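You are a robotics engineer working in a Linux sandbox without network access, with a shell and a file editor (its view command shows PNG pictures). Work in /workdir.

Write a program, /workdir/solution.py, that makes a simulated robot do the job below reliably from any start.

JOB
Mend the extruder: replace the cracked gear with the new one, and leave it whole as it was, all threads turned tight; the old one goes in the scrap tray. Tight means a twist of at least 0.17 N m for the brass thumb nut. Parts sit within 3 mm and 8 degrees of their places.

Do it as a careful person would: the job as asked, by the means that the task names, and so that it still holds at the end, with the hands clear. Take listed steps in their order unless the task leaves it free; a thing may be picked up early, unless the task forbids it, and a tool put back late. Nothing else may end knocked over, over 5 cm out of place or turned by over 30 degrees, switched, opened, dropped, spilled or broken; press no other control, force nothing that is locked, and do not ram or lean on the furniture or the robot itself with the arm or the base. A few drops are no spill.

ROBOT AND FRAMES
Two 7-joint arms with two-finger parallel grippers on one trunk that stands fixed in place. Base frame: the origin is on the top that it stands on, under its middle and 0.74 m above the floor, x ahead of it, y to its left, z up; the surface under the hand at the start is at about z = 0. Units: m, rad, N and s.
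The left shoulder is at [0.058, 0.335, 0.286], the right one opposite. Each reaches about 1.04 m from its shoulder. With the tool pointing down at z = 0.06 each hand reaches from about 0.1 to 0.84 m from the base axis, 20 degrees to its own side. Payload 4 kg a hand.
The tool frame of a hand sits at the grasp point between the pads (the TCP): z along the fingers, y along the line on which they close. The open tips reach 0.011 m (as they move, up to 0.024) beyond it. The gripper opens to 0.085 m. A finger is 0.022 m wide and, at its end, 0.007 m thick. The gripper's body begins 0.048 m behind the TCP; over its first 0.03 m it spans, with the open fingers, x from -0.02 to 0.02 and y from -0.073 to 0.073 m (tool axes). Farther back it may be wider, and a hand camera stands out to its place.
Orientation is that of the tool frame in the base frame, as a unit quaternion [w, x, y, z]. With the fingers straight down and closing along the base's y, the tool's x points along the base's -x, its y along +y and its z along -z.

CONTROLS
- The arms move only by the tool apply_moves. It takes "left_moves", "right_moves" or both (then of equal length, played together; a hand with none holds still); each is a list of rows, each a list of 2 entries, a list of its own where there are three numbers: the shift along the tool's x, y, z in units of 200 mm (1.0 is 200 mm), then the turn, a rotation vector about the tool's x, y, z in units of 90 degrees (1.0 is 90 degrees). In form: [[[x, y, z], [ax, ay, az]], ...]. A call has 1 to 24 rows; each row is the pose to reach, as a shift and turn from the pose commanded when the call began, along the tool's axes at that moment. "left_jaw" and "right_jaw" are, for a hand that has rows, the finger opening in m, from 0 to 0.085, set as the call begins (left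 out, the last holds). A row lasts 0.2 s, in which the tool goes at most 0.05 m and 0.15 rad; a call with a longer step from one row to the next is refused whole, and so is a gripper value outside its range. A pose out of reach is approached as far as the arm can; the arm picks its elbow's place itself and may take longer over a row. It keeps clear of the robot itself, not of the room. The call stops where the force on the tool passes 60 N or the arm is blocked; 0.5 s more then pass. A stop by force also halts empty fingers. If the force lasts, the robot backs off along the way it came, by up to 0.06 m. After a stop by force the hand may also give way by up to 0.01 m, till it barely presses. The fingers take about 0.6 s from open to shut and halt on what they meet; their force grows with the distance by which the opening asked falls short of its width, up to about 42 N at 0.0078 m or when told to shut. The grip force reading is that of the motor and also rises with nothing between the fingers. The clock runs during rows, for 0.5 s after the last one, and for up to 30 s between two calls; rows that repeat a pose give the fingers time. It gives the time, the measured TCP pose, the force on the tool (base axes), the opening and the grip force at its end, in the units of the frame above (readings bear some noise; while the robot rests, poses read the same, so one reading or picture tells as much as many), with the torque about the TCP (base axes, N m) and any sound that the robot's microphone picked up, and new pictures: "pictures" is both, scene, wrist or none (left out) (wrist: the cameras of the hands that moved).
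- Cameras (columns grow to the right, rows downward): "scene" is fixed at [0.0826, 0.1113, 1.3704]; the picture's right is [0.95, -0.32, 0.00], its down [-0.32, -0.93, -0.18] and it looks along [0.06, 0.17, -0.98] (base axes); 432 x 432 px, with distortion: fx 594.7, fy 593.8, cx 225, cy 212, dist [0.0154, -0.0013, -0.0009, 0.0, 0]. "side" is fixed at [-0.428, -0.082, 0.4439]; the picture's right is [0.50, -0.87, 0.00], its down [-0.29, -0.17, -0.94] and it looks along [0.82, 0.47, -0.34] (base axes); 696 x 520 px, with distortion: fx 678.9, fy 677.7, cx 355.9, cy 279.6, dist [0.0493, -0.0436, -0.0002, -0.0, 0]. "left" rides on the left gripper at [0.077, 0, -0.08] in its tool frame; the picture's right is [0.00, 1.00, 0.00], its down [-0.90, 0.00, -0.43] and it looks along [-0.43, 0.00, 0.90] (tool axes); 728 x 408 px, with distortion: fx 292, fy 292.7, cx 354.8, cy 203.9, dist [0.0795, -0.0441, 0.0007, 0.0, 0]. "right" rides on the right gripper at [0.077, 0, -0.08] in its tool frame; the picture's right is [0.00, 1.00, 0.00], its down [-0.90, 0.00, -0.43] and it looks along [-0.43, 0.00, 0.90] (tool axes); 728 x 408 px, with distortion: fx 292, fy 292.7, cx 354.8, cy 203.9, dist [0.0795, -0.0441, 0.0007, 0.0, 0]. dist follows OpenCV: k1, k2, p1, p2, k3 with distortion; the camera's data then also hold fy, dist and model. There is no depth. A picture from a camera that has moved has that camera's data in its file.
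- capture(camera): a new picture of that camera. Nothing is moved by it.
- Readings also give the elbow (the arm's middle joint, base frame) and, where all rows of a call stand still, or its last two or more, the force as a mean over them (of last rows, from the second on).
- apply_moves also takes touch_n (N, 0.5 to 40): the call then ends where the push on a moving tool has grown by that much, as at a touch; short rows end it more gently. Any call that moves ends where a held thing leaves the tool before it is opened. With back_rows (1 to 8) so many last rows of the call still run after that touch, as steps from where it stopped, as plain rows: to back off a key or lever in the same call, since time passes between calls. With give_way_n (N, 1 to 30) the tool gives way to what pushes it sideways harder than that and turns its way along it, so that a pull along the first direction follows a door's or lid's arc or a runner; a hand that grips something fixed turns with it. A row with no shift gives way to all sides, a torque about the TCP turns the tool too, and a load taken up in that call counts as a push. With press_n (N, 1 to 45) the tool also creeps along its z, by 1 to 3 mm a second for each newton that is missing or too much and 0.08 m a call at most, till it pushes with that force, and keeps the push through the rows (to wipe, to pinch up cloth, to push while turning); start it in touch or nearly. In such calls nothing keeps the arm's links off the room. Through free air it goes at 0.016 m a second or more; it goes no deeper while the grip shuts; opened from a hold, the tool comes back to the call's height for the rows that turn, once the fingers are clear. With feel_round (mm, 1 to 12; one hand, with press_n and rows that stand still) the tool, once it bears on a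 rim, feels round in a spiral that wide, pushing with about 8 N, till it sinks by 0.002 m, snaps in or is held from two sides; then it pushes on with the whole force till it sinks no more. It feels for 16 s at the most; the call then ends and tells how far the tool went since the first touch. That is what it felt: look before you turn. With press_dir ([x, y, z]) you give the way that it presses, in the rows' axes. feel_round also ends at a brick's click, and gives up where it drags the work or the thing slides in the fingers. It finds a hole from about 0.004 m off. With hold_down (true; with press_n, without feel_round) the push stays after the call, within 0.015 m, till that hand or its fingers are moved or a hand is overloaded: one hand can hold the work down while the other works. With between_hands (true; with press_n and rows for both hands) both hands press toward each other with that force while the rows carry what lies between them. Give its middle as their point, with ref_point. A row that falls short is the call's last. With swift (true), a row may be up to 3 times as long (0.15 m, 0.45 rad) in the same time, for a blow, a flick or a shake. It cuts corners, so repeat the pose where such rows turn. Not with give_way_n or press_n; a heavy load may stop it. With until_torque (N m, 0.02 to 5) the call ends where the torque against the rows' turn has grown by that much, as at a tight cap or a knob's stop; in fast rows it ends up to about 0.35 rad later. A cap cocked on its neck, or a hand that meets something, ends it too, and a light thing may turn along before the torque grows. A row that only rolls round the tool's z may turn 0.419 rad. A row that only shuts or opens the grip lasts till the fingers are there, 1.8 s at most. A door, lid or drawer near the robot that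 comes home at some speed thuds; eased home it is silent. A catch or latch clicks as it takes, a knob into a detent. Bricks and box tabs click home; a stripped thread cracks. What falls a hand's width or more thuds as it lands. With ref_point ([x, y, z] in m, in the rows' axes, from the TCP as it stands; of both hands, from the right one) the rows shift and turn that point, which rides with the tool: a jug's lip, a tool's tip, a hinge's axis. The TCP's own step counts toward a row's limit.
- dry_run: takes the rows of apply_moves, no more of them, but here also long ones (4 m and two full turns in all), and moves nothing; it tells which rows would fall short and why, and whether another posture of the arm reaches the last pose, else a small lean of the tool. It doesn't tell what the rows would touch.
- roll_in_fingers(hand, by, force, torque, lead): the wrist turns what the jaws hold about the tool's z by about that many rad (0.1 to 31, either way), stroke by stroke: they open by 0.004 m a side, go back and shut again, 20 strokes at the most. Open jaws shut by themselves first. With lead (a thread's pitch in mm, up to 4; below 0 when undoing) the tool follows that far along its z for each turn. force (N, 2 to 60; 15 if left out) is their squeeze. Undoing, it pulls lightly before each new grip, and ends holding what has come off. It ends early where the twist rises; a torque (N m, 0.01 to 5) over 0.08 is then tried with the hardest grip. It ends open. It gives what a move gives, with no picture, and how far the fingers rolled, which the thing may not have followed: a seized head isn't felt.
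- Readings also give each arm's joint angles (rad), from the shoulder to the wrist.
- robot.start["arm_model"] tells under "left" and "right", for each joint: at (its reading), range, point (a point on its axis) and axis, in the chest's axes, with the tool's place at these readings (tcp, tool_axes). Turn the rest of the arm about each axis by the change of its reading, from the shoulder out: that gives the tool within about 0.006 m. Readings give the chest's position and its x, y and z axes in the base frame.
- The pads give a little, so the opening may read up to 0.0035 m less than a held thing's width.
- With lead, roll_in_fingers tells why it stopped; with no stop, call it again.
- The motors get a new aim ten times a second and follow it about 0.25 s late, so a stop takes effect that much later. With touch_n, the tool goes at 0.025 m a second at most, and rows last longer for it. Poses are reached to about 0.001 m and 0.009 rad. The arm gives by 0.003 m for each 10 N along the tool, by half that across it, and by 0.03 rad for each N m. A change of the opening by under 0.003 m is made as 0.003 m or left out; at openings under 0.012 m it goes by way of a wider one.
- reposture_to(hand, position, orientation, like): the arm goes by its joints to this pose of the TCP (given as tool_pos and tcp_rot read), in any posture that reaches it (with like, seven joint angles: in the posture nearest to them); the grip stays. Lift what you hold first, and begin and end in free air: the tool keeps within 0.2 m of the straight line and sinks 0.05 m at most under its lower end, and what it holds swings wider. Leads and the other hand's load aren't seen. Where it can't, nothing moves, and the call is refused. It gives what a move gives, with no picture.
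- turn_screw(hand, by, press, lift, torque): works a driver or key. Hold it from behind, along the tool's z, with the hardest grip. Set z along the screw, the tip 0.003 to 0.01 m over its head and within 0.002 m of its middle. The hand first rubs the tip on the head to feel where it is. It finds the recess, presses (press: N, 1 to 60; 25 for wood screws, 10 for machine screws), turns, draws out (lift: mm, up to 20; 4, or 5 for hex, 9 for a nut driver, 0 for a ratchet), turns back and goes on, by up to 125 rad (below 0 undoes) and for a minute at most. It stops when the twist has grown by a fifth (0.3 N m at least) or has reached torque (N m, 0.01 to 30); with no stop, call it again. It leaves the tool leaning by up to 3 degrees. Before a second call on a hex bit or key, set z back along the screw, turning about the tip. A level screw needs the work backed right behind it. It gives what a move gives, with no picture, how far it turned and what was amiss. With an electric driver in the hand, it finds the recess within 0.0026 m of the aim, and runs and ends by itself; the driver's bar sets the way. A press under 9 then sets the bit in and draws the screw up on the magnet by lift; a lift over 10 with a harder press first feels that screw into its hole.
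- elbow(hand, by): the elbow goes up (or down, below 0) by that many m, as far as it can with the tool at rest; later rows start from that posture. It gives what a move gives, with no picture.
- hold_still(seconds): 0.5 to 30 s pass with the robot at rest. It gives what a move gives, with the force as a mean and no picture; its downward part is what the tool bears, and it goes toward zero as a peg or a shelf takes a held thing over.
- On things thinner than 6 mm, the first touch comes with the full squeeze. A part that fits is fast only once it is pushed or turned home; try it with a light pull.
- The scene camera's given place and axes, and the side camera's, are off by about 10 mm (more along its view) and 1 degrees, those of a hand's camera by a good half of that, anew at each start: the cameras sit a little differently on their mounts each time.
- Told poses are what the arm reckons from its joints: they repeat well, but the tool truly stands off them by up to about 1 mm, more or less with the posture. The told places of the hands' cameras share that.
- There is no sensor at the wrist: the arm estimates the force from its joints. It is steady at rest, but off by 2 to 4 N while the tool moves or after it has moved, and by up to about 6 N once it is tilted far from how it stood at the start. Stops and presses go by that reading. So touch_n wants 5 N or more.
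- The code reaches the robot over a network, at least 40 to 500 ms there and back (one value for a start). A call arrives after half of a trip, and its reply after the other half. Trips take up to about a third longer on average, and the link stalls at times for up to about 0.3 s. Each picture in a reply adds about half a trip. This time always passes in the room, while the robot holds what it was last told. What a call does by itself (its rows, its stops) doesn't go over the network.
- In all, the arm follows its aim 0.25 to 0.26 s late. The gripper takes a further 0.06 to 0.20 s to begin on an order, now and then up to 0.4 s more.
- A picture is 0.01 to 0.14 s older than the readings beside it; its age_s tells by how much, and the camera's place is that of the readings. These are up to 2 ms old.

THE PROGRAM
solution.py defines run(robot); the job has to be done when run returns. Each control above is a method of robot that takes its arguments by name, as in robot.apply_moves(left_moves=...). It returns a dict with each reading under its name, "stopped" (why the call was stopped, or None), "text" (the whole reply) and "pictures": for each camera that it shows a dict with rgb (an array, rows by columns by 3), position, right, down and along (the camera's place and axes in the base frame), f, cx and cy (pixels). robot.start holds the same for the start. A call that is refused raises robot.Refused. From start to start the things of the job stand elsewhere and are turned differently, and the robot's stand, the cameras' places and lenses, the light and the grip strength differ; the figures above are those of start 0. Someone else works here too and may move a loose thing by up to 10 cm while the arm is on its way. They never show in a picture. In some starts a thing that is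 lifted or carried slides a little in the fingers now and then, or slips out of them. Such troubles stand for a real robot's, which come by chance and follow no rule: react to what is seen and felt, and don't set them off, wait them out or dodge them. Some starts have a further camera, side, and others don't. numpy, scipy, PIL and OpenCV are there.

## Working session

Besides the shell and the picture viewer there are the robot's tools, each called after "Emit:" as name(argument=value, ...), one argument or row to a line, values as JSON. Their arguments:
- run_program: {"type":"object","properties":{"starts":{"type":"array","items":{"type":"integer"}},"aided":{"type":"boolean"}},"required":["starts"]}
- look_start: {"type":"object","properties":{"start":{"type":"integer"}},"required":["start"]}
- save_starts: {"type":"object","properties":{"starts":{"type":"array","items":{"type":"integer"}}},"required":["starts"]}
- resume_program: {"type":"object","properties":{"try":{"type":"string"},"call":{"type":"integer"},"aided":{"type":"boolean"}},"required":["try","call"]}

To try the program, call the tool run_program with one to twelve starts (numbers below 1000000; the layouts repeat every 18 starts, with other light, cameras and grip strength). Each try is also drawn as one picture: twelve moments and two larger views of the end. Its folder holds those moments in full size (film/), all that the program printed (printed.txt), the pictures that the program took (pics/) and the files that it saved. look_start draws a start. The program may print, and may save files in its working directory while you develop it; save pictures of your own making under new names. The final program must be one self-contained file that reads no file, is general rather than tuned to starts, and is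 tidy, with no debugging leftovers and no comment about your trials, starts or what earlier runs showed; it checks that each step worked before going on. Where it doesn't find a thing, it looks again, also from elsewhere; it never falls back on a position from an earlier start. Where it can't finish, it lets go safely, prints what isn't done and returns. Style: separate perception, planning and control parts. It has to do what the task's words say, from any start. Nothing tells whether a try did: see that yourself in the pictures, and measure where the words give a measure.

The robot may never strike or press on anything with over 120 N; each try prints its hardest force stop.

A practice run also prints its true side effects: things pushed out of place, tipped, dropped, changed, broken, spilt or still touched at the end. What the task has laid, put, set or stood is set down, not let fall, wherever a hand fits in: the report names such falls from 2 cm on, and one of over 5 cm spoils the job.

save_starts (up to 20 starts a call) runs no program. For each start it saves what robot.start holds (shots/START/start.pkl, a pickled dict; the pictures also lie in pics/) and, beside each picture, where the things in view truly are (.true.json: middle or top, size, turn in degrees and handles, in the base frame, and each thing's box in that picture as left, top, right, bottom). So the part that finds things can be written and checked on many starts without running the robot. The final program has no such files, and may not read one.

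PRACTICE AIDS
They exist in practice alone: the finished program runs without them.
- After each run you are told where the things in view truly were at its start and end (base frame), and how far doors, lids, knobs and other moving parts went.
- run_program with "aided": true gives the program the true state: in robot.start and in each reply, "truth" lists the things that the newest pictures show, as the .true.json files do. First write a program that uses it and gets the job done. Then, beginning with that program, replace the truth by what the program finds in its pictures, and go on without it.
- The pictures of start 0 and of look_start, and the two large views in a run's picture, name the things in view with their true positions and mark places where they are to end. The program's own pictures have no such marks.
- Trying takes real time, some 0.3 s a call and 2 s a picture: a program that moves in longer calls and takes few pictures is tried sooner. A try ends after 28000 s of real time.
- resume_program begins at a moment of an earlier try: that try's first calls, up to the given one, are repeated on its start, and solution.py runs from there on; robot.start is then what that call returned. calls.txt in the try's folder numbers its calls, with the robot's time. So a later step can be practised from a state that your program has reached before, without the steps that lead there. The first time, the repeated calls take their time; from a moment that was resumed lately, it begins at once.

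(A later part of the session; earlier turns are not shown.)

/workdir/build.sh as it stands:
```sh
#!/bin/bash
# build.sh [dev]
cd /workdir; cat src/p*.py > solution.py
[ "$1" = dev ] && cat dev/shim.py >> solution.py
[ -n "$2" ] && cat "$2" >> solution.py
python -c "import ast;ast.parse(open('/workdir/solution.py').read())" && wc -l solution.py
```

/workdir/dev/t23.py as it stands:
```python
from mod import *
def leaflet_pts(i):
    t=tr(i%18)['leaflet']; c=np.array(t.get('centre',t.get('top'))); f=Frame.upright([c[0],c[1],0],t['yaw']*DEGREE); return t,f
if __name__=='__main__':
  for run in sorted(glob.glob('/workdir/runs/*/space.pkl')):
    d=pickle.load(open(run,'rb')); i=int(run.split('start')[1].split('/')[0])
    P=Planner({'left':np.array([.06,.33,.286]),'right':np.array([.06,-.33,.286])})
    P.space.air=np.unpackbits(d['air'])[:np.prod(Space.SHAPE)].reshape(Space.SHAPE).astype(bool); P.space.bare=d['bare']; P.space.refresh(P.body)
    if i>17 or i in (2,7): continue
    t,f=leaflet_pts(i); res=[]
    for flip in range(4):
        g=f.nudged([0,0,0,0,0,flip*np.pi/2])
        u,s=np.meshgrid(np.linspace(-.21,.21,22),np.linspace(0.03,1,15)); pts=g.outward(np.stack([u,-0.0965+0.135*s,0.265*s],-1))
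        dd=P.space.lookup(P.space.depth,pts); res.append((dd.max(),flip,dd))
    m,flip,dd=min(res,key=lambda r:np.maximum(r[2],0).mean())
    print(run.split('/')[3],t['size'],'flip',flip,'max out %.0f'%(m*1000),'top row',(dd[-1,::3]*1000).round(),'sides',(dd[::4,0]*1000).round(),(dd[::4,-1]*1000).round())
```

```bash
cd /workdir && cat src/p1_geometry.py src/p2_parts.py
```

```text
"""Mend the extruder: exchange its cracked gear for the new one.

The file has four parts: geometry, perception, planning and control.
Lengths are in metres, angles in radians, places in the robot's base frame.
"""
import copy
import itertools
import re
from contextlib import suppress
from dataclasses import dataclass, replace
from functools import cached_property

import cv2
import numpy as np
from scipy import ndimage
from scipy.sparse.csgraph import dijkstra
from scipy.spatial.transform import Rotation


class Trouble(Exception):
    """A step did not work."""


# =============================================================================
# Geometry
# =============================================================================

UP = np.array([0.0, 0.0, 1.0])
DEGREE = np.pi / 180
FULL_TURN = 2 * np.pi


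def heading(angle):
    return np.array([np.cos(angle), np.sin(angle), 0.0])


def bearing(vector):
    return float(np.arctan2(vector[1], vector[0]))


def level_distance(a, b):
    return float(np.hypot(a[0] - b[0], a[1] - b[1]))


def wrap(angle, period=FULL_TURN):
    return (angle + period / 2) % period - period / 2


def turn(vector):
    return Rotation.from_rotvec(vector).as_matrix()


def turn_z(angle):
    return turn(angle * UP)


def turn_vector(matrix):
    return Rotation.from_matrix(matrix).as_rotvec()


def ramp(value, low, high):
    return np.clip((value - low) / (high - low), 0, 1)


@dataclass(frozen=True)
class Frame:
    """A place with three axes, the columns of `axes`."""
    origin: np.ndarray
    axes: np.ndarray

    @staticmethod
    def upright(origin, yaw=0.0):
        return Frame(np.array(origin, float), turn_z(yaw))

    @property
    def yaw(self):
        return bearing(self.axes[:, 0])

    @property
    def tilt(self):
        return float(np.arccos(np.clip(self.axes[2, 2], -1, 1)))

    def outward(self, points):
        return np.asarray(points) @ self.axes.T + self.origin

    def inward(self, points):
        return (np.asarray(points) - self.origin) @ self.axes

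    def carry(self, local):
        return Frame(self.outward(local.origin), self.axes @ local.axes)

    def relate(self, other):
        return Frame(self.inward(other.origin), self.axes.T @ other.axes)

    def inverse(self):
        return Frame(-self.origin @ self.axes, self.axes.T)

    def shifted(self, shift):
        return Frame(self.origin + shift, self.axes)

    def nudged(self, change):
        """Shifted and turned along and about its own axes."""
        return self.carry(Frame(np.asarray(change[:3]), turn(change[3:])))


# A line is a list of rows: a point on it, then its direction there.

def ring(radius, z, count, centre=(0.0, 0.0), phase=0.0):
    angle = phase + np.arange(count) * FULL_TURN / count
    cos, sin = np.cos(angle), np.sin(angle)
    return np.c_[centre[0] + radius * cos, centre[1] + radius * sin, np.full(count, z), -sin, cos, 0 * sin]


def stretch(start, end, z, count):
    start, step = np.r_[start, z], np.r_[np.subtract(end, start), 0]
    share = (np.arange(count)[:, None] + 0.5) / count
    return np.c_[start + share * step, np.tile(step / np.linalg.norm(step), (count, 1))]


def outline(half_x, half_y, z, count_x, count_y):
    return np.vstack([stretch((-half_x, y), (half_x, y), z, count_x) for y in (-half_y, half_y)]
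                     + [stretch((x, -half_y), (x, half_y), z, count_y) for x in (-half_x, half_x)])


def spots(centres, radius, z):
    return np.vstack([ring(radius, z, 6, centre) for centre in centres])


def lifted(line, x, z):
    return line + [x, 0, z, 0, 0, 0]


def lattice(xs, ys, zs):
    return np.stack(np.meshgrid(xs, ys, zs, indexing="ij"), -1)


@dataclass(frozen=True)
class Solid:
    """A block, or a cylinder if it is as long as it is wide."""
    length: float
    width: float
    bottom: float
    top: float
    centre: tuple = (0.0, 0.0)
    holes: tuple = ()   # each as x, y, radius
    slant: float = 0.0  # how far it leans toward y for its height

    @cached_property
    def corners(self):
        if self.length == self.width:
            plan = ring(self.length / 2, 0, 20)[:, :2]
        else:
            plan = np.array(list(itertools.product((-0.5, 0.5), repeat=2))) * [self.length, self.width]
        return np.array([(x, y + self.slant * z, z) for x, y in plan + self.centre for z in (self.bottom, self.top)])

    @cached_property
    def mouths(self):
        """The outlines of its holes at the bottom and at the top."""
        return [np.reshape([ring(radius, z, 10, (x, y))[:, :3] for x, y, radius in self.holes], (-1, 10, 3))
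                for z in (self.bottom, self.top)]

    def distance(self, points):
        height = np.clip(points[..., 2], self.bottom, self.top)
        plan = points[..., :2] - self.centre
        plan[..., 1] -= self.slant * height
        if self.length == self.width:
            level = np.maximum(np.linalg.norm(plan, axis=-1) - self.length / 2, 0)
        else:
            level = np.linalg.norm(np.maximum(np.abs(plan) - [self.length / 2, self.width / 2], 0), axis=-1)
        return np.hypot(level, points[..., 2] - height)


# =============================================================================
# The parts. Each has its origin in the middle of its underside.
# =============================================================================

@dataclass(frozen=True, eq=False)
class Part:
    name: str
    size: tuple                  # length, width, height
    period: float                # the turn after which it looks the same; 0 if round
    tones: tuple                 # (tone, points that have it) when it stands upright
    surround: np.ndarray         # points that show the table when it stands there
    rims: np.ndarray             # edges that stand out in a picture
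    solids: tuple                # what it is made of
    doubt: float = 0.45          # the score of its tones under which it isn't there
    looks: tuple = ()            # (tone, zones that have it) however it lies; see Patch
    sure: float = 0.3            # the score of its looks over which it is there
    width: float = 0.0           # where the fingers take it
    tip_height: float = 0.0      # of the fingertips over its underside
    flanks: tuple = ()           # the points by which it can be taken when it has tipped over, and its width there
    rests: tuple = (0, np.pi / 2, np.pi)  # the tilts at which it lies still on the table
    topple: float = 62 * DEGREE  # the tilt up to which it falls back upright

    @property
    def long(self):
        return self.size[0] > self.size[1]

    @property
    def radius(self):
        length, width, _ = self.size
        return float(np.hypot(length, width) / 2) if self.long else length / 2

    @property
    def middle(self):
        return self.size[2] / 2 * UP

    @property
    def handles(self):
        """The points by which it can be taken when it is about upright, and its width there."""
        return [(x, 0, self.tip_height + 0.012) for x in ((0, -0.025, 0.025, -0.05, 0.05) if self.long else (0,))], self.width

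    def lowest(self, frame):
        return min(frame.outward(solid.corners)[:, 2].min() for solid in self.solids)


PITCH = 0.0008
STUD_X = (-0.056, 0.056)
STUD_TOP = 0.082
SHAFT_X = 0.008
SHAFT_TOP = 0.071
SCREW_X = 0.0255
PLATE_TOP = 0.038
BRIDGE_TOP = 0.072
NUT_TIGHT = 0.0715
NUT_LOOSE = 0.076
GEAR_SEAT = 0.039
FLUTES = 16
FLUTE = FULL_TURN / FLUTES
TRAY_FLOOR = 0.004

NUT_BORE = ((0, 0, 0.00265),)
NUT = Part(
    "thumb nut", (0.0238, 0.0238, 0.014), 0.0,
    tones=(("brass", np.vstack([ring(0.0055, 0.014, 8), ring(0.0095, 0.014, 12)])),
           ("pit", spots([(0, 0)], 0.0013, 0.014))),
    surround=ring(0.021, 0.007, 16),
    rims=np.vstack([ring(0.0117, 0.014, 36), ring(0.00265, 0.014, 20)]),
    solids=(Solid(0.0236, 0.0236, 0.004, 0.014, holes=NUT_BORE), Solid(0.014, 0.014, 0, 0.004, holes=NUT_BORE)),
    looks=(("brass", "face rim rest"), ("not grey", "rim"), ("not brass", "about"), ("pit", "bore")), sure=0.4,
    width=0.024, tip_height=0.0035, flanks=([(0, 0, 0.009)], 0.024))

GEAR_HOLES = ring(0.0155, 0.010, 6)[:, :2]
GEAR_WEB = np.vstack([ring(0.0155, 0.010, 6, phase=30 * DEGREE), ring(0.0215, 0.010, 18)])
GEAR_BORE = ((0, 0, 0.003),)
GEAR = Part(
    "gear", (0.056, 0.056, 0.026), 60 * DEGREE,
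    tones=(("pit", spots(GEAR_HOLES, 0.002, 0.010)), ("not pit", GEAR_WEB)),
    surround=ring(0.038, 0.005, 20),
    rims=np.vstack([ring(0.0037, 0.010, 14, hole) for hole in GEAR_HOLES]
                   + [ring(0.007, 0.026, 24), ring(0.003, 0.026, 14)]),
    solids=(Solid(0.055, 0.055, 0, 0.010, holes=GEAR_BORE + tuple((x, y, 0.0037) for x, y in GEAR_HOLES)),
            Solid(0.014, 0.014, 0.010, 0.026, holes=GEAR_BORE)),
    looks=(("pit", "bore"), ("pit", "holes"), ("not pit", "face"), ("toothed", "rim")),
    width=0.014, tip_height=0.0145, flanks=([(0, 0, 0.005)], 0.056), rests=(0, 143 * DEGREE, np.pi))
NEW_GEAR = replace(GEAR, name="new gear", tones=GEAR.tones + (("grey", GEAR_WEB),), looks=GEAR.looks + (("grey", "face rim"),))
OLD_GEAR = replace(GEAR, name="cracked gear", tones=GEAR.tones + (("tan", GEAR_WEB),), looks=GEAR.looks + (("tan", "face rim"),))

BRIDGE_FACE = np.vstack([stretch((-0.042, y), (0.042, y), 0.034, 10) for y in (-0.014, -0.007, 0.007, 0.014)])
BRIDGE_RIMS = np.vstack([stretch((-0.042, y), (0.042, y), 0.034, 20) for y in (-0.018, 0.018)]
                        + [ring(0.0033, 0.034, 16, (SHAFT_X, 0))])
BRIDGE_ENDS = [(x, 0) for x in STUD_X]
BRIDGE = Part(
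    "idler bridge", (0.126, 0.036, 0.034), FULL_TURN,
    tones=(("orange", np.vstack([BRIDGE_FACE, spots(BRIDGE_ENDS, 0.006, 0.034)])),
           ("pit", spots(BRIDGE_ENDS, 0.0015, 0.034))),
    surround=outline(0.082, 0.037, 0.017, 8, 3),
    rims=np.vstack([BRIDGE_RIMS] + [ring(0.0029, 0.034, 20, end) for end in BRIDGE_ENDS]),
    solids=(Solid(0.126, 0.036, 0.027, 0.034, holes=tuple((*end, 0.003) for end in BRIDGE_ENDS)),
            *[Solid(0.014, 0.036, 0, 0.027, end, ((*end, 0.003),)) for end in BRIDGE_ENDS]),
    looks=(("orange", "face rim rest"), ("not orange", "about")), sure=0.5,
    width=0.036, tip_height=0.0195, flanks=([(x, y, 0.008) for x in STUD_X for y in (0, -0.013, 0.013)], 0.014),
    topple=30 * DEGREE)

EXTRUDER_BODY = Solid(0.132, 0.085, 0, PLATE_TOP)
EXTRUDER = Part(
    "extruder", (0.17, 0.12, 0.086), FULL_TURN,
    tones=(("orange", lifted(BRIDGE_FACE, 0, PLATE_TOP)),
           ("brass", lifted(NUT.tones[0][1], STUD_X[0], BRIDGE_TOP)),
           ("brass", lifted(NUT.tones[0][1], STUD_X[1], BRIDGE_TOP)),
           ("dark", np.vstack([stretch((-0.01, y), (0.06, y), PLATE_TOP, 8) for y in (-0.035, 0.035)]))),
    surround=outline(0.11, 0.078, 0.01, 10, 6),
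    rims=np.vstack([lifted(BRIDGE_RIMS, 0, PLATE_TOP)] + [lifted(NUT.rims, x, 0.071) for x in STUD_X]),
    solids=(Solid(0.17, 0.09, 0, 0.004), EXTRUDER_BODY, Solid(0.024, 0.024, 0, 0.05, (-0.03, 0)),
            Solid(0.006, 0.006, 0, SHAFT_TOP, (SHAFT_X, 0)), *[Solid(0.005, 0.005, 0, STUD_TOP, end) for end in BRIDGE_ENDS],
            *[Solid(0.012, 0.03, 0, 0.063, (0.017, y)) for y in (-0.045, 0.045)]),
    doubt=0.15)

TRAY = Part(
    "scrap tray", (0.12, 0.11, 0.03), np.pi,
    tones=(("slate", outline(0.053, 0.048, 0.03, 8, 8)), ("slate", outline(0.041, 0.036, 0.02, 4, 4))),
    surround=outline(0.072, 0.067, 0.02, 8, 8),
    rims=outline(0.058, 0.053, 0.03, 20, 20),
    solids=(Solid(0.12, 0.11, 0, TRAY_FLOOR), *[Solid(0.12, 0.004, 0, 0.03, (0, y)) for y in (-0.053, 0.053)],
            *[Solid(0.004, 0.11, 0, 0.03, (x, 0)) for x in (-0.058, 0.058)]),
    doubt=0.7)


def on_leaflet(start, end, count):
    """A line on the leaflet's leaning face, given by places along and up it."""
    face = Frame(np.array([0, -0.0945, 0]), turn([63 * DEGREE, 0, 0]))
    line = stretch(start, end, 0, count)
    return np.c_[face.outward(line[:, :3]), line[:, 3:] @ face.axes.T]


LEAFLET = Part(
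    "leaflet", (0.42, 0.193, 0.265), FULL_TURN,
    tones=(("orange", on_leaflet((0.1, 0.068), (0.17, 0.068), 8)), ("orange", on_leaflet((-0.025, 0.095), (0.035, 0.095), 6)),
           ("grey", on_leaflet((-0.21, 0.012), (0.21, 0.012), 30)), ("grey", on_leaflet((-0.21, 0.122), (0.21, 0.122), 30))),
    surround=stretch((-0.21, -0.108), (0.21, -0.108), 0, 20),
    rims=np.vstack([on_leaflet((-0.21, up), (0.21, up), 30) for up in (0, 0.297)]
                   + [on_leaflet((x, 0), (x, 0.297), 20) for x in (-0.21, 0.21)]
                   + [on_leaflet((0.08, up), (0.19, up), 10) for up in (0.035, 0.101)]
                   + [on_leaflet((x, 0.04), (x, 0.096), 8) for x in (0.075, 0.197)]),
    solids=(Solid(0.42, 0.193, 0, 0.003), Solid(0.44, 0.03, 0, 0.275, (0, -0.0965), slant=0.51)),
    doubt=0.2)


def fingertip(opening):
    """How far the fingertips reach beyond the grasp point."""
    return np.sqrt(0.057 ** 2 - (opening / 2 - 0.0053) ** 2) - 0.0322
```

```bash
cd /workdir/dev && time python t27.py; cd .. && ./build.sh dev && ls runs | tr '\n' ' '; df -h /workdir | tail -1; du -sh runs
```

```text
030_start18 leaf [-1. -5.] -1.0 | lean 0 w 136 pace 2.1 park 0.13 | lean 0 w 180 pace 1.8 park 0.22 | bridge lean 0 cost 0.5 berth 0.15 5s
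025_start1 leaf [-1.  1.] -0.5 | lean 0 w 144 pace 2.0 park 0.12 | lean 0 w 196 pace 1.7 park 0.22 | bridge lean 0 cost 0.0 berth 0.17 5s
024_start2 leaf 1 | lean 0 w 196 pace 1.7 park 0.10 | lean 0 w 96 pace 2.5 park 0.14 | bridge lean 0 cost 0.0 berth 0.13 5s
024_start3 leaf [9. 4.] -2.0 | lean 0 w 152 pace 1.9 park 0.19 | lean 0 w 196 pace 1.7 park 0.18 | bridge lean 0 cost 0.0 berth 0.29 5s
025_start4 leaf [-1.  5.] -1.7 | lean 0 w 172 pace 1.8 park 0.13 | lean 0 w 196 pace 1.7 park 0.21 | bridge lean 0 cost 0.1 berth 0.16 6s
029_start5 leaf [-3. -1.] -0.5 | lean 0 w 196 pace 1.7 park 0.21 | lean 0 w 196 pace 1.7 park 0.10 | bridge lean 0 cost 0.1 berth 0.19 5s
030_start24 leaf [-2. -0.] -0.5 | lean 0 w 160 pace 1.9 park 0.13 | lean 0 w 196 pace 1.7 park 0.23 | bridge lean 0 cost 0.0 berth 0.14 5s
030_start43 leaf 1 | lean 0 w 196 pace 1.7 park 0.19 | lean 15 w 64 pace 6.5 park 0.15 | bridge lean 0 cost 0.7 berth 0.14 4s
027_start8 leaf [0. 5.] -0.1 | lean 0 w 168 pace 1.9 park 0.16 | lean 0 w 196 pace 1.7 park 0.30 | bridge lean 0 cost 0.0 berth 0.14 5s
024_start9 leaf [-0.  0.] 0.2 | lean 0 w 104 pace 2.4 park 0.10 | lean 0 w 196 pace 1.7 park 0.20 | bridge lean 0 cost 0.2 berth 0.14 5s
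027_start10 leaf [-0.  0.] -0.7 | lean 0 w 184 pace 1.8 park 0.18 | lean 0 w 196 pace 1.7 park 0.15 | bridge lean 0 cost 0.1 berth 0.18 5s
024_start11 leaf [-1.  0.] -0.4 | lean 0 w 168 pace 1.9 park 0.16 | lean 0 w 196 pace 1.7 park 0.27 | bridge lean 0 cost 0.0 berth 0.15 5s
030_start30 leaf [-0. -0.] -0.1 | lean 0 w 116 pace 2.2 park 0.10 | lean 0 w 196 pace 1.7 park 0.11 | bridge lean 0 cost 0.1 berth 0.17 5s
030_start31 leaf [ 0. -1.] 0.1 | lean 0 w 148 pace 2.0 park 0.16 | lean 0 w 196 pace 1.7 park 0.20 | bridge lean 0 cost 0.0 berth 0.17 5s
030_start32 leaf [ -6. -12.] 0.3 | lean 0 w 120 pace 2.2 park 0.13 | lean 0 w 164 pace 1.9 park 0.14 | bridge lean -10 cost 1.2 berth 0.16 5s
030_start34 leaf [ 0. -2.] -1.6 | lean 0 w 160 pace 1.9 park 0.13 | lean 0 w 196 pace 1.7 park 0.21 | bridge lean 0 cost 0.0 berth 0.14 5s
030_start35 leaf [-1. -1.] 0.2 | lean 0 w 196 pace 1.7 park 0.09 | lean 0 w 196 pace 1.7 park 0.07 | bridge lean 0 cost 0.0 berth 0.18 4s
2674 solution.py
003_start0 004_start0 005_start0 006_start0 007_start0 008_start0 009_start0 010_start0 011_start0 012_start0 013_start0 014_start0 015_start0 016_start0 017_start2 017_start5 018_start12 018_start14 018_start6 018_start7 019_start14 020_start14 021_start14 022_start12 023_start12 024_start1 024_start10 024_start11 024_start13 024_start16 024_start17 024_start2 024_start25 024_start3 024_start4 024_start8 024_start9 025_start1 025_start13 025_start16 025_start4 026_start1 027_start10 027_start17 027_start7 027_start8 028_start17 029_start12 029_start17 029_start5 029_start7 030_start18 030_start24 030_start30 030_start31 030_start32 030_start34 030_start35 030_start43 031_start30 032_start30 /dev/vda        252G  7.8G   74G  10% /
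6.3G	runs
real	1m22.763s
user	1m21.706s
sys	0m1.521s
```

Emit:
run_program(
  starts=[4,7,8,13,14,16,25,1,12,2,9,3],
  aided=true,
)

```text
start 4: the program ran to its end; ended at 883 s after 425 calls; force stops 0; side effects: none; picture: runs/033_start4/film.png
truly, at the start (base frame, m): gear middle [0.322, 0.285, 0.013], turned -19.0 degrees; idler bridge middle [0.105, 0.2, 0.055], turned -137.0 degrees; brass thumb nut middle [0.146, 0.238, 0.078], turned -137.0 degrees; brass thumb nut middle [0.065, 0.161, 0.078], turned -137.0 degrees; cracked gear middle [0.099, 0.194, 0.052], turned -137.0 degrees; tray top [0.205, 0.404, 0.004], turned 66.0 degrees; leaflet middle [0.475, 0.076, 0.133], turned -128.0 degrees; scrap tray middle [0.205, 0.404, 0.015], turned 66.0 degrees
truly, at the end (base frame, m): gear middle [0.1, 0.194, 0.052], turned -41.0 degrees; idler bridge middle [0.106, 0.199, 0.055], turned -137.0 degrees; brass thumb nut middle [0.146, 0.238, 0.078], turned 100.0 degrees; brass thumb nut middle [0.065, 0.161, 0.079], turned -65.0 degrees; cracked gear middle [0.205, 0.404, 0.017], turned 139.0 degrees; tray top [0.205, 0.404, 0.004], turned 66.0 degrees; leaflet middle [0.475, 0.076, 0.133], turned -128.0 degrees
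(76) TROUBLE Dropped the thumb nut slipped out of the fingers
(129) VERDICT recovered thumb nut from 76  0.89/t180/z0 0.86/t0/z0
(193) TROUBLE Dropped the cracked gear slipped out of the fingers
(216) TROUBLE Dropped the cracked gear slipped out of the fingers
(230) VERDICT recovered cracked gear from 193  0.51/t2/z-1 0.63/t0/z0
(425) real 1715 s, cpu 55 s, calls 425, pictures 63

start 7: the program ran to its end; ended at 774 s after 305 calls; force stops 0; side effects: none; picture: runs/033_start7/film.png
truly, at the start (base frame, m): gear middle [0.124, 0.066, 0.013], turned 128.0 degrees; idler bridge middle [0.088, 0.19, 0.055], turned 97.0 degrees; brass thumb nut middle [0.094, 0.135, 0.078], turned 97.0 degrees; brass thumb nut middle [0.081, 0.246, 0.078], turned 97.0 degrees; cracked gear middle [0.087, 0.198, 0.052], turned 97.0 degrees; tray top [0.122, -0.196, 0.004], turned 91.0 degrees
truly, at the end (base frame, m): gear middle [0.087, 0.198, 0.052], turned 14.0 degrees; idler bridge middle [0.088, 0.19, 0.055], turned 97.0 degrees; brass thumb nut middle [-0.031, 0.171, 0.007], turned 179.0 degrees; brass thumb nut middle [0.197, 0.112, 0.007], turned 24.0 degrees; cracked gear middle [0.121, -0.198, 0.017], turned 167.0 degrees; tray top [0.122, -0.196, 0.004], turned 91.0 degrees; scrap tray middle [0.122, -0.196, 0.015], turned 91.0 degrees; leaflet middle [-0.19, 0.026, 0.133], turned 102.0 degrees
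(236) TROUBLE Dropped the thumb nut slipped out of the fingers
(265) TROUBLE Dropped the thumb nut slipped out of the fingers
(303) TROUBLE Trouble the thumb nut could not be stood up again
(303) VERDICT LOST thumb nut from 236 0.97/t180/z0 0.98/t178/z-0
Stopped while tightening the second nut: the thumb nut could not be stood up again.
The left hand stays where it is: the left hand has no way there.
Not done: tightening the second nut, tightening the first nut.
(305) real 1714 s, cpu 321 s, calls 305, pictures 38

start 8: the program ran to its end; ended at 769 s after 348 calls; force stops 0; side effects: none; picture: runs/033_start8/film.png
truly, at the start (base frame, m): gear middle [0.256, 0.318, 0.013], turned -19.0 degrees; idler bridge middle [0.098, 0.187, 0.055], turned -137.0 degrees; brass thumb nut middle [0.139, 0.225, 0.078], turned -137.0 degrees; brass thumb nut middle [0.057, 0.149, 0.078], turned -137.0 degrees; cracked gear middle [0.092, 0.181, 0.052], turned -137.0 degrees; tray top [0.382, 0.477, 0.004], turned -121.0 degrees; leaflet middle [0.384, 0.033, 0.133], turned -133.0 degrees; scrap tray middle [0.382, 0.477, 0.015], turned -121.0 degrees
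truly, at the end (base frame, m): gear middle [0.093, 0.182, 0.052], turned -53.0 degrees; idler bridge middle [0.099, 0.187, 0.055], turned -137.0 degrees; brass thumb nut middle [0.139, 0.225, 0.078], turned 156.0 degrees; brass thumb nut middle [0.057, 0.149, 0.079], turned -86.0 degrees; cracked gear middle [0.383, 0.476, 0.017], turned 164.0 degrees; tray top [0.382, 0.477, 0.004], turned -121.0 degrees; leaflet middle [0.384, 0.033, 0.133], turned -133.0 degrees
(115) TROUBLE Dropped the thumb nut slipped out of the fingers
(134) VERDICT recovered thumb nut from 115  0.88/t0/z0
(348) real 1511 s, cpu 27 s, calls 348, pictures 52

start 13: the program ran to its end; ended at 743 s after 432 calls; force stops 0; side effects: none; picture: runs/033_start13/film.png
truly, at the start (base frame, m): gear middle [0.278, 0.334, 0.013], turned 109.0 degrees; idler bridge middle [0.067, 0.166, 0.055], turned -133.0 degrees; brass thumb nut middle [0.105, 0.207, 0.078], turned -133.0 degrees; brass thumb nut middle [0.029, 0.125, 0.078], turned -133.0 degrees; cracked gear middle [0.062, 0.16, 0.052], turned -133.0 degrees; tray top [0.241, 0.474, 0.004], turned -36.0 degrees; leaflet middle [0.353, 0.138, 0.133], turned -132.0 degrees; scrap tray middle [0.241, 0.474, 0.015], turned -36.0 degrees
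truly, at the end (base frame, m): gear middle [0.062, 0.16, 0.052], turned 146.0 degrees; idler bridge middle [0.068, 0.166, 0.055], turned -133.0 degrees; brass thumb nut middle [0.169, 0.306, 0.007], turned -61.0 degrees; brass thumb nut middle [0.029, 0.125, 0.079], turned -85.0 degrees; cracked gear middle [0.241, 0.475, 0.017], turned 175.0 degrees; tray top [0.241, 0.474, 0.004], turned -36.0 degrees; leaflet middle [0.353, 0.138, 0.133], turned -132.0 degrees
(76) TROUBLE Dropped the thumb nut slipped out of the fingers
(116) VERDICT recovered thumb nut from 76  0.68/t32/z71 0.92/t0/z1
(325) TROUBLE Blocked no hand reaches the thumb nut
(338) VERDICT recovered thumb nut from 325  0.91/t2/z-0
(339) TROUBLE Blocked no hand reaches the thumb nut
(352) VERDICT recovered thumb nut from 339  0.92/t0/z1
(353) TROUBLE Blocked no hand reaches the thumb nut
(365) VERDICT recovered thumb nut from 353  0.92/t0/z0
(366) TROUBLE Blocked no hand reaches the thumb nut
(378) VERDICT recovered thumb nut from 366  0.93/t0/z0
(379) TROUBLE Blocked no hand reaches the thumb nut
(391) VERDICT recovered thumb nut from 379  0.90/t3/z-0
(392) TROUBLE Blocked no hand reaches the thumb nut
(404) VERDICT recovered thumb nut from 392  0.92/t0/z0
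(405) TROUBLE Blocked no hand reaches the thumb nut
(417) VERDICT recovered thumb nut from 405  0.92/t0/z0
(418) TROUBLE Blocked no hand reaches the thumb nut
(430) VERDICT recovered thumb nut from 418  0.91/t0/z0
(430) TROUBLE Trouble the thumb nut does not go on
Stopped while tightening the first nut: the thumb nut does not go on.
Not done: tightening the first nut.
(432) real 1466 s, cpu 95 s, calls 432, pictures 80

start 14: the program ran to its end; ended at 877 s after 413 calls; force stops 0; side effects: none; picture: runs/033_start14/film.png
truly, at the start (base frame, m): gear middle [0.193, 0.335, 0.013], turned 122.0 degrees; idler bridge middle [0.111, 0.221, 0.055], turned -138.0 degrees; brass thumb nut middle [0.153, 0.258, 0.078], turned -138.0 degrees; brass thumb nut middle [0.07, 0.183, 0.078], turned -138.0 degrees; cracked gear middle [0.106, 0.215, 0.052], turned -138.0 degrees; tray top [0.462, 0.517, 0.004], turned -111.0 degrees; leaflet middle [0.443, 0.073, 0.133], turned -130.0 degrees; scrap tray middle [0.462, 0.517, 0.015], turned -111.0 degrees
truly, at the end (base frame, m): gear middle [0.105, 0.216, 0.052], turned 40.0 degrees; idler bridge middle [0.111, 0.221, 0.055], turned -138.0 degrees; brass thumb nut middle [0.153, 0.258, 0.078], turned 52.0 degrees; brass thumb nut middle [0.07, 0.183, 0.079], turned 103.0 degrees; cracked gear middle [0.461, 0.52, 0.017], turned -126.0 degrees; tray top [0.462, 0.517, 0.004], turned -111.0 degrees; leaflet middle [0.443, 0.073, 0.133], turned -130.0 degrees
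(413) real 1701 s, cpu 25 s, calls 413, pictures 58

start 16: the program ran to its end; ended at 1111 s after 571 calls; force stops 0; side effects: none; picture: runs/033_start16/film.png
truly, at the start (base frame, m): gear middle [0.286, 0.322, 0.013], turned -24.0 degrees; idler bridge middle [0.082, 0.17, 0.055], turned -134.0 degrees; brass thumb nut middle [0.121, 0.21, 0.078], turned -134.0 degrees; brass thumb nut middle [0.042, 0.13, 0.078], turned -134.0 degrees; cracked gear middle [0.076, 0.164, 0.052], turned -134.0 degrees; tray top [0.298, 0.477, 0.004], turned -50.0 degrees; leaflet middle [0.436, 0.014, 0.133], turned -140.0 degrees; scrap tray middle [0.298, 0.477, 0.015], turned -50.0 degrees
truly, at the end (base frame, m): gear middle [0.076, 0.164, 0.052], turned -37.0 degrees; idler bridge middle [0.082, 0.171, 0.055], turned -134.0 degrees; brass thumb nut middle [0.121, 0.21, 0.078], turned 41.0 degrees; brass thumb nut middle [0.042, 0.13, 0.078], turned -68.0 degrees; cracked gear middle [0.298, 0.479, 0.017], turned 143.0 degrees; tray top [0.298, 0.477, 0.004], turned -50.0 degrees; leaflet middle [0.436, 0.014, 0.133], turned -140.0 degrees
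(143) TROUBLE Dropped the cracked gear slipped out of the fingers
(321) VERDICT recovered cracked gear from 143  0.26/t32/z26 0.06/t115/z63 0.23/t32/z26 0.03/t92/z2 0.26/t30/z26 0.14/t151/z24 0.03/t83/z2 0.27/t26/z29
(356) TROUBLE Dropped the cracked gear slipped out of the fingers
(374) VERDICT recovered cracked gear from 356  0.59/t0/z0
(571) real 2199 s, cpu 150 s, calls 571, pictures 102

start 25: the program ran to its end; ended at 857 s after 404 calls; force stops 0; side effects: none; picture: runs/033_start25/film.png
truly, at the start (base frame, m): gear middle [0.124, 0.066, 0.013], turned 128.0 degrees; idler bridge middle [0.088, 0.19, 0.055], turned 97.0 degrees; brass thumb nut middle [0.094, 0.135, 0.078], turned 97.0 degrees; brass thumb nut middle [0.081, 0.246, 0.078], turned 97.0 degrees; cracked gear middle [0.087, 0.198, 0.052], turned 97.0 degrees; tray top [0.122, -0.196, 0.004], turned 91.0 degrees
truly, at the end (base frame, m): gear middle [0.086, 0.198, 0.052], turned 29.0 degrees; idler bridge middle [0.088, 0.19, 0.055], turned 97.0 degrees; brass thumb nut middle [0.094, 0.135, 0.078], turned 131.0 degrees; brass thumb nut middle [0.081, 0.246, 0.079], turned 15.0 degrees; cracked gear middle [0.122, -0.197, 0.017], turned 167.0 degrees; tray top [0.122, -0.196, 0.004], turned 91.0 degrees; orange t-shirt middle [-0.05, 0.708, 0.002], its own corners (two of the hem, then the upper outer ends) [[0.161, 0.9, 0.002], [0.2, 0.569, 0.002], [-0.135, 0.444, 0.003], [-0.194, 0.945, 0.003]], the middle of its top edge [-0.251, 0.684, 0.002], 100% lying open
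(404) real 1724 s, cpu 19 s, calls 404, pictures 48

start 1: the program ran to its end; ended at 674 s after 349 calls; force stops 0; side effects: none; picture: runs/033_start1/film.png
truly, at the start (base frame, m): gear middle [0.224, 0.301, 0.013], turned 129.0 degrees; idler bridge middle [0.043, 0.148, 0.055], turned -129.0 degrees; brass thumb nut middle [0.078, 0.192, 0.078], turned -129.0 degrees; brass thumb nut middle [0.007, 0.105, 0.078], turned -129.0 degrees; cracked gear middle [0.038, 0.142, 0.052], turned -129.0 degrees; tray top [0.239, 0.458, 0.004], turned 11.0 degrees; leaflet middle [0.399, 0.039, 0.133], turned -124.0 degrees; scrap tray middle [0.239, 0.458, 0.015], turned 11.0 degrees; orange filament spool middle [0.762, 0.467, 0.032], turned 166.0 degrees
truly, at the end (base frame, m): gear middle [0.037, 0.142, 0.052], turned 133.0 degrees; idler bridge middle [0.042, 0.148, 0.055], turned -129.0 degrees; brass thumb nut middle [0.078, 0.192, 0.078], turned 114.0 degrees; brass thumb nut middle [0.007, 0.105, 0.079], turned -58.0 degrees; cracked gear middle [0.239, 0.457, 0.017], turned 171.0 degrees; tray top [0.239, 0.458, 0.004], turned 11.0 degrees; leaflet middle [0.399, 0.039, 0.133], turned -124.0 degrees
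(131) TROUBLE Dropped the idler bridge slipped out of the fingers
(146) VERDICT recovered idler bridge from 131  0.89/t0/z0
(349) real 1328 s, cpu 35 s, calls 349, pictures 52

start 12: the program ran to its end; ended at 1342 s after 652 calls; force stops 0; side effects: none; picture: runs/033_start12/film.png
truly, at the start (base frame, m): gear middle [0.321, 0.417, 0.013], turned 56.0 degrees; idler bridge middle [0.085, 0.183, 0.055], turned -136.0 degrees; brass thumb nut middle [0.125, 0.222, 0.078], turned -136.0 degrees; brass thumb nut middle [0.044, 0.145, 0.078], turned -136.0 degrees; cracked gear middle [0.079, 0.178, 0.052], turned -136.0 degrees; tray top [0.4, 0.537, 0.004], turned -117.0 degrees; leaflet middle [0.403, 0.181, 0.133], turned -133.0 degrees; scrap tray middle [0.4, 0.537, 0.015], turned -117.0 degrees
truly, at the end (base frame, m): gear middle [0.079, 0.178, 0.052], turned 28.0 degrees; idler bridge middle [0.085, 0.183, 0.055], turned -136.0 degrees; brass thumb nut middle [0.125, 0.222, 0.078], turned -35.0 degrees; brass thumb nut middle [0.044, 0.145, 0.078], turned -53.0 degrees; cracked gear middle [0.402, 0.538, 0.017], turned 130.0 degrees; tray top [0.4, 0.537, 0.004], turned -117.0 degrees; leaflet middle [0.403, 0.181, 0.133], turned -133.0 degrees
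(396) VERDICT recovered new gear from 262 on seat 0.25/t3/z37 0.23/t3/z37 0.10/t81/z25 0.24/t3/z37 0.24/t10/z35 0.12/t102/z18 0.21/t2/z37 0.07/t84/z7 
(492) TROUBLE Dropped the thumb nut slipped out of the fingers
(538) TROUBLE Dropped the thumb nut slipped out of the fingers
(577) VERDICT recovered thumb nut from 492  0.00/t97/z0 0.93/t180/z0 0.93/t180/z0 0.90/t0/z0
(652) real 2672 s, cpu 313 s, calls 652, pictures 112

start 2: the program ran to its end; ended at 686 s after 372 calls; force stops 0; side effects: none; picture: runs/033_start2/film.png
truly, at the start (base frame, m): gear middle [0.217, -0.046, 0.013], turned 86.0 degrees; idler bridge middle [0.108, 0.161, 0.055], turned 93.0 degrees; brass thumb nut middle [0.111, 0.105, 0.078], turned 93.0 degrees; brass thumb nut middle [0.106, 0.217, 0.078], turned 93.0 degrees; cracked gear middle [0.108, 0.169, 0.052], turned 93.0 degrees; tray top [0.107, -0.182, 0.004], turned -160.0 degrees
truly, at the end (base frame, m): gear middle [0.108, 0.169, 0.052], turned 79.0 degrees; idler bridge middle [0.108, 0.161, 0.055], turned 92.0 degrees; brass thumb nut middle [0.111, 0.105, 0.078], turned 146.0 degrees; brass thumb nut middle [0.106, 0.217, 0.079], turned -107.0 degrees; cracked gear middle [0.107, -0.183, 0.017], turned 95.0 degrees; tray top [0.107, -0.182, 0.004], turned -160.0 degrees; orange t-shirt middle [0.008, 0.687, 0.002], its own corners (two of the hem, then the upper outer ends) [[0.232, 0.864, 0.002], [0.247, 0.531, 0.002], [-0.095, 0.43, 0.003], [-0.118, 0.934, 0.003]], the middle of its top edge [-0.194, 0.678, 0.002], 100% lying open; folded orange t-shirt middle [0.043, 1.107, 0.031], turned 94.0 degrees; folded orange t-shirt middle [0.044, 1.104, 0.01], turned 91.0 degrees
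(372) real 1366 s, cpu 19 s, calls 372, pictures 48

start 9: the program ran to its end; ended at 776 s after 429 calls; force stops 0; side effects: none; picture: runs/033_start9/film.png
truly, at the start (base frame, m): gear middle [0.235, 0.461, 0.013], turned 74.0 degrees; idler bridge middle [0.088, 0.2, 0.055], turned -138.0 degrees; brass thumb nut middle [0.13, 0.237, 0.078], turned -138.0 degrees; brass thumb nut middle [0.046, 0.162, 0.078], turned -138.0 degrees; cracked gear middle [0.082, 0.194, 0.052], turned -138.0 degrees; tray top [0.475, 0.441, 0.004], turned -138.0 degrees; leaflet middle [0.454, 0.079, 0.133], turned -132.0 degrees; scrap tray middle [0.475, 0.441, 0.015], turned -138.0 degrees
truly, at the end (base frame, m): gear middle [0.082, 0.194, 0.052], turned -28.0 degrees; idler bridge middle [0.088, 0.2, 0.055], turned -138.0 degrees; brass thumb nut middle [0.13, 0.237, 0.078], turned 51.0 degrees; brass thumb nut middle [0.046, 0.162, 0.079], turned -70.0 degrees; cracked gear middle [0.476, 0.442, 0.017], turned -134.0 degrees; tray top [0.475, 0.441, 0.004], turned -138.0 degrees; leaflet middle [0.454, 0.079, 0.133], turned -132.0 degrees
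(146) TROUBLE Dropped the idler bridge slipped out of the fingers
(161) VERDICT recovered idler bridge from 146  0.99/t0/z0
(429) real 1546 s, cpu 43 s, calls 429, pictures 62

start 3: the program ran to its end; ended at 793 s after 352 calls; force stops 0; side effects: none; picture: runs/033_start3/film.png
truly, at the start (base frame, m): gear middle [0.231, 0.235, 0.013], turned -16.0 degrees; idler bridge middle [0.07, 0.167, 0.055], turned -134.0 degrees; brass thumb nut middle [0.108, 0.207, 0.078], turned -134.0 degrees; brass thumb nut middle [0.031, 0.126, 0.078], turned -134.0 degrees; cracked gear middle [0.064, 0.161, 0.052], turned -134.0 degrees; tray top [0.171, 0.445, 0.004], turned -127.0 degrees; leaflet middle [0.351, -0.022, 0.133], turned -150.0 degrees; scrap tray middle [0.171, 0.445, 0.015], turned -127.0 degrees
truly, at the end (base frame, m): gear middle [0.064, 0.161, 0.052], turned -23.0 degrees; idler bridge middle [0.07, 0.166, 0.055], turned -134.0 degrees; brass thumb nut middle [0.108, 0.207, 0.078], turned 94.0 degrees; brass thumb nut middle [0.031, 0.126, 0.079], turned -69.0 degrees; cracked gear middle [0.186, 0.432, 0.017], turned 171.0 degrees; tray top [0.171, 0.445, 0.004], turned -127.0 degrees; leaflet middle [0.351, -0.022, 0.133], turned -150.0 degrees
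(352) real 1547 s, cpu 21 s, calls 352, pictures 51
```

```bash
cd /workdir/dev && python lg.py 033_start13 70 120 | cut -c1-230; python lg.py 033_start13 320 345 | cut -c1-330
```

```text
#70 t148.0 r play<wind<unscrew n12 j0.0 p[0.1054 0.2075 0.1066] y48.8 l0.1 o0.0243 g40 F[-0.3, -0.1, 0.4] q7 -1.13 e-0.14
 take_measured thumb nut 0.72 moved [0. 0.2 0. ] in hand [ 0.3 -0.1 27. ] ERR [0.6 0.7 0.6] yaw 0.0 (true tilt 1)
#72 t149.1 r ease_up<unscrew<take_off n2 {'touch_n': 13} p[0.1056 0.2078 0.1166] y48.7 l-0.1 o0.0243 g40 F[0.8, 1.2, -0.5] q7 -1.12 e-0.14
#73 t150.7 r unscrew<take_off<take_nut_off n4 p[0.1056 0.2078 0.1163] y-23.3 l-0.2 o0.0243 g40 F[1.2, 1.6, -1.1] q7 -1.78 e0.02
#74 t151.4 r go<unscrew<take_off n1 p[0.1056 0.207 0.1356] y-23.2 l-0.0 o0.0243 g0 F[1.1, 0.1, -1.5] q7 -1.79 e0.02
#76 t153.0 r go<travel<set_down n7 p[0.0967 0.2036 0.1341] y-23.0 l0.1 o0.0000 g32 F[-0.9, 1.6, -0.5] q7 -1.80 e0.02 STOP row 1: the held thing left the tool
 TROUBLE Dropped the thumb nut slipped out of the fingers
#77 t153.7 r set_jaw<empty_hands<recover n1 j0.0 p[0.0965 0.2034 0.1339] y-23.0 l-0.0 o0.0000 g32 F[-1.0, 1.5, -0.6] q7 -1.80 e0.02
#78 t155.1 r ease_up<empty_hands<recover n4 {'touch_n': 13} p[0.0966 0.2039 0.1544] y-23.0 l-0.0 o0.0000 g32 F[-0.5, 2.6, -1.1] q7 -1.80 e0.02
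#80 t156.7 r go<travel<travel_to_any n2 p[0.1016 0.2013 0.2001] y-18.9 l0.2 o0.0000 g32 F[1.4, 2.1, -1.1] q7 -1.74 e0.02
 search thumb nut reach 0.25 score 0.45 [0.1118 0.4518 0. ]
 search thumb nut reach 0.11 score 1.00 [0.0814 0.2079 0.038 ]
#83 t158.8 r go<travel<travel_to_any n2 p[0.0921 0.2048 0.1578] y-18.1 l-0.0 o0.0000 g32 F[1.8, 1.5, 1.2] q7 -1.74 e0.02
#86 t162.6 r go<travel<travel_to_any n14 p[0.0845 0.151 0.1592] y87.2 l-0.2 o0.0000 g32 F[0.9, 3.7, 0.3] q7 -0.19 e-0.05
#89 t166.3 r go<travel<travel_to_any n14 p[0.102 0.2051 0.158 ] y177.1 l-0.3 o0.0000 g32 F[0.4, 0.3, -0.6] q7 1.21 e-0.12
#90 t168.1 elbow tuck_elbow<go<travel n0 {'hand': 'right', 'by': 0.3} p[0.1022 0.2051 0.1585] y177.1 l-0.3 o0.0000 g32 F[1.3, 1.6, 1.0] q7 1.48 e-0.04
 posture thumb nut 0.68 [84, 87, 91] [0.0959 0.2021 0.081 ] tilt 32 low 71.3 ERR [-1.1 0.1 0. ] yaw -0.0 (true tilt 35)
#93 t178.8 r go<travel<approach n14 j0.035 p[0.1044 0.1227 0.2015] y75.3 l-0.2 o0.0347 g0 F[-0.2, 1.2, 0.6] q7 -0.07 e0.02
#94 t182.0 r go<travel<approach n13 j0.035 p[0.0929 0.2035 0.1711] y-27.5 l5.0 o0.0347 g0 F[1.6, -0.4, -0.8] q7 -1.59 e0.08
#95 t183.1 elbow tuck_elbow<go<travel n0 {'hand': 'right', 'by': 0.3} p[0.0932 0.2035 0.1716] y-27.3 l4.9 o0.0347 g0 F[2.9, 1.7, 0.5] q7 -1.63 e0.07
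#96 t186.6 r descend<close_on<pinch n15 p[0.0936 0.2036 0.1005] y-27.8 l5.1 o0.0347 g0 F[-1.3, 2.0, 0.8] q7 -1.58 e0.07
#97 t187.9 r set_jaw<close_on<pinch n1 j0.0 p[0.0935 0.2037 0.1015] y-27.8 l4.9 o0.0243 g39 F[-1.1, 2.1, -0.3] q7 -1.58 e0.07
#98 t191.5 r ease_up<pinch<recover n15 {'touch_n': 13} p[0.0931 0.2031 0.1714] y-27.8 l5.1 o0.0243 g40 F[0.6, 0.8, -0.7] q7 -1.65 e0.07
#100 t194.0 r go<travel<set_down n5 p[0.1761 0.3036 0.0664] y-24.6 l37.0 o0.0243 g40 F[-0.7, -0.8, -0.2] q7 -1.08 e0.02
#101 t196.7 r descend<set_down<lay_aside n10 p[0.1752 0.304 0.0263] y-24.6 l36.8 o0.0243 g39 F[0.3, -0.6, 1.5] q7 -1.06 e0.01 STOP row 10: touch
#102 t197.9 r descend<set_down<lay_aside n2 p[0.1747 0.3039 0.0262] y-24.6 l37.2 o0.0243 g40 F[0.7, 1.6, 1.6] q7 -1.04 e0.01 STOP row 2: touch
#103 t198.8 r set_jaw<release<set_down n1 j0.0353 p[0.1744 0.3037 0.026 ] y-24.6 l37.2 o0.0347 g0 F[0.5, 1.6, 0.9] q7 -1.04 e0.01
#104 t199.8 r go<set_down<lay_aside n2 p[0.1746 0.3029 0.0969] y-24.7 l37.1 o0.0347 g0 F[1.0, -0.6, -0.5] q7 -1.13 e0.01
#106 t201.9 r go<travel<travel_to_any n4 p[0.1852 0.2988 0.1997] y-24.4 l10.1 o0.0347 g0 F[-0.3, 0.9, -1.3] q7 -1.54 e0.04
 search thumb nut reach 0.25 score 1.00 [0.1673 0.3069 0. ]
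 search thumb nut reach 0.11 score 0.15 [0.1361 0.2488 0.038 ]
#109 t204.3 r go<travel<travel_to_any n2 p[0.1754 0.3032 0.1299] y-24.8 l9.9 o0.0347 g0 F[0.8, 0.4, 0.3] q7 -1.51 e0.05
#112 t208.2 r go<travel<travel_to_any n14 p[0.217 0.2826 0.1294] y80.3 l0.1 o0.0347 g0 F[-0.4, 1.7, -1.1] q7 0.13 e0.01
#115 t211.7 r go<travel<travel_to_any n12 p[0.2162 0.2465 0.1297] y169.9 l-0.0 o0.0347 g0 F[-0.3, 1.7, -2.0] q7 1.50 e-0.05
 posture thumb nut 0.92 [110, 113, 116] [0.1685 0.3065 0.0075] tilt 0 low 0.5 ERR [-0.5 0.5 0.5] yaw -0.0 
VERDICT recovered thumb nut from 76 0.68/t32/z71 0.92/t0/z1
=== step 2 begins after call 116
#118 t220.8 r go<travel<reach_nut n9 j0.035 p[0.1106 0.1552 0.1339] y113.9 l-0.0 o0.0347 g0 F[0.1, 2.3, 0.0] q7 0.49 e-0.02
#119 t223.0 r go<travel<reach_nut n8 j0.035 p[0.0296 0.1253 0.1291] y52.0 l0.1 o0.0347 g0 F[0.9, 2.3, -1.2] q7 -0.58 e0.03
 stroke lean 0 from -46 to 150
#320 t594.4 r play<swing<tighten n5 j0.035 p[0.0293 0.1251 0.099 ] y68.7 l0.1 o0.0352 g0 F[0.4, 2.3, -0.8] q7 -1.38 e-0.25
 still 0.94 316 321 true [-84.0] [-85.0]
#322 t595.9 r play<swing<screw_on n4 j0.035 p[0.0296 0.125 0.099 ] y51.6 l0.2 o0.0352 g0 F[0.1, 0.1, -1.5] q7 -1.57 e-0.22
#323 t596.6 r go<screw_on<put_nut_on n1 p[0.0301 0.1255 0.1293] y51.7 l0.1 o0.0352 g0 F[1.0, 0.0, -1.7] q7 -1.53 e-0.21
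=== step 9 begins after call 323
#324 t599.5 elbow tuck_elbow<travel<hover n0 {'hand': 'right', 'by': 0.3} p[0.0294 0.1252 0.1295] y51.8 l0.3 o0.0352 g0 F[0.1, -1.1, 1.1] q7 -0.95 e-0.06
#325 dry travel<hover<fetch | right hand would fall short: row 10 (row 10: the arm would meet the other arm; short by 0.009 m and 0.0 rad; no clear posture reaches the last pose from here; it does wit
 TROUBLE Blocked the right hand has no way there
 TROUBLE Blocked no hand reaches the thumb nut
#327 t602.9 r go<travel<travel_to_any n10 p[0.165 0.2568 0.1997] y-9.5 l0.2 o0.0352 g0 F[1.0, 1.0, -0.3] q7 -1.58 e-0.01
 search thumb nut reach 0.25 score 1.00 [0.1675 0.3072 0. ]
 search thumb nut reach 0.11 score 0.12 [0.1303 0.2465 0.038 ]
#330 t605.2 r go<travel<travel_to_any n3 p[0.1751 0.3034 0.1307] y-24.9 l9.7 o0.0352 g0 F[1.4, 0.0, 1.3] q7 -1.72 e-0.02
#333 t609.1 r go<travel<travel_to_any n14 p[0.2162 0.2815 0.13 ] y80.5 l0.1 o0.0352 g0 F[-0.1, 0.2, -0.2] q7 -0.08 e-0.06
#336 t612.7 r go<travel<travel_to_any n12 p[0.215 0.2464 0.1297] y170.1 l0.1 o0.0352 g0 F[0.6, -0.4, 0.7] q7 1.29 e-0.11
#337 t615.0 elbow tuck_elbow<go<travel n0 {'hand': 'right', 'by': 0.3} p[0.2147 0.2465 0.13 ] y170.1 l0.1 o0.0352 g0 F[-0.2, 0.3, 0.1] q7 1.69 e0.00
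 posture thumb nut 0.91 [331, 334, 338] [0.1683 0.3064 0.007 ] tilt 2 low -0.3 ERR [-0.7 0.4 0. ] yaw 0.0 
VERDICT recovered thumb nut from 325 0.91/t2/z-0
#339 dry travel<hover<fetch | right hand would fall short: row 19 (row 19: the arm would meet the other arm; short by 0.009 m and 0.0 rad; another posture of the arm reaches the last pose)
 TROUBLE Blocked the right hand has no way there
 TROUBLE Blocked no hand reaches the thumb nut
#341 t621.7 r go<travel<travel_to_any n2 p[0.2145 0.2476 0.1997] y170.1 l0.1 o0.0352 g0 F[2.4, 0.4, -0.4] q7 1.68 e-0.00
 search thumb nut reach 0.25 score 1.00 [0.1689 0.3069 0. ]
 search thumb nut reach 0.11 score 0.20 [0.115 0.2466 0.038 ]
#344 t624.0 r go<travel<travel_to_any n2 p[0.2132 0.2473 0.1298] y170.5 l-0.3 o0.0352 g0 F[1.4, -0.8, 0.8] q7 1.70 e0.00
```

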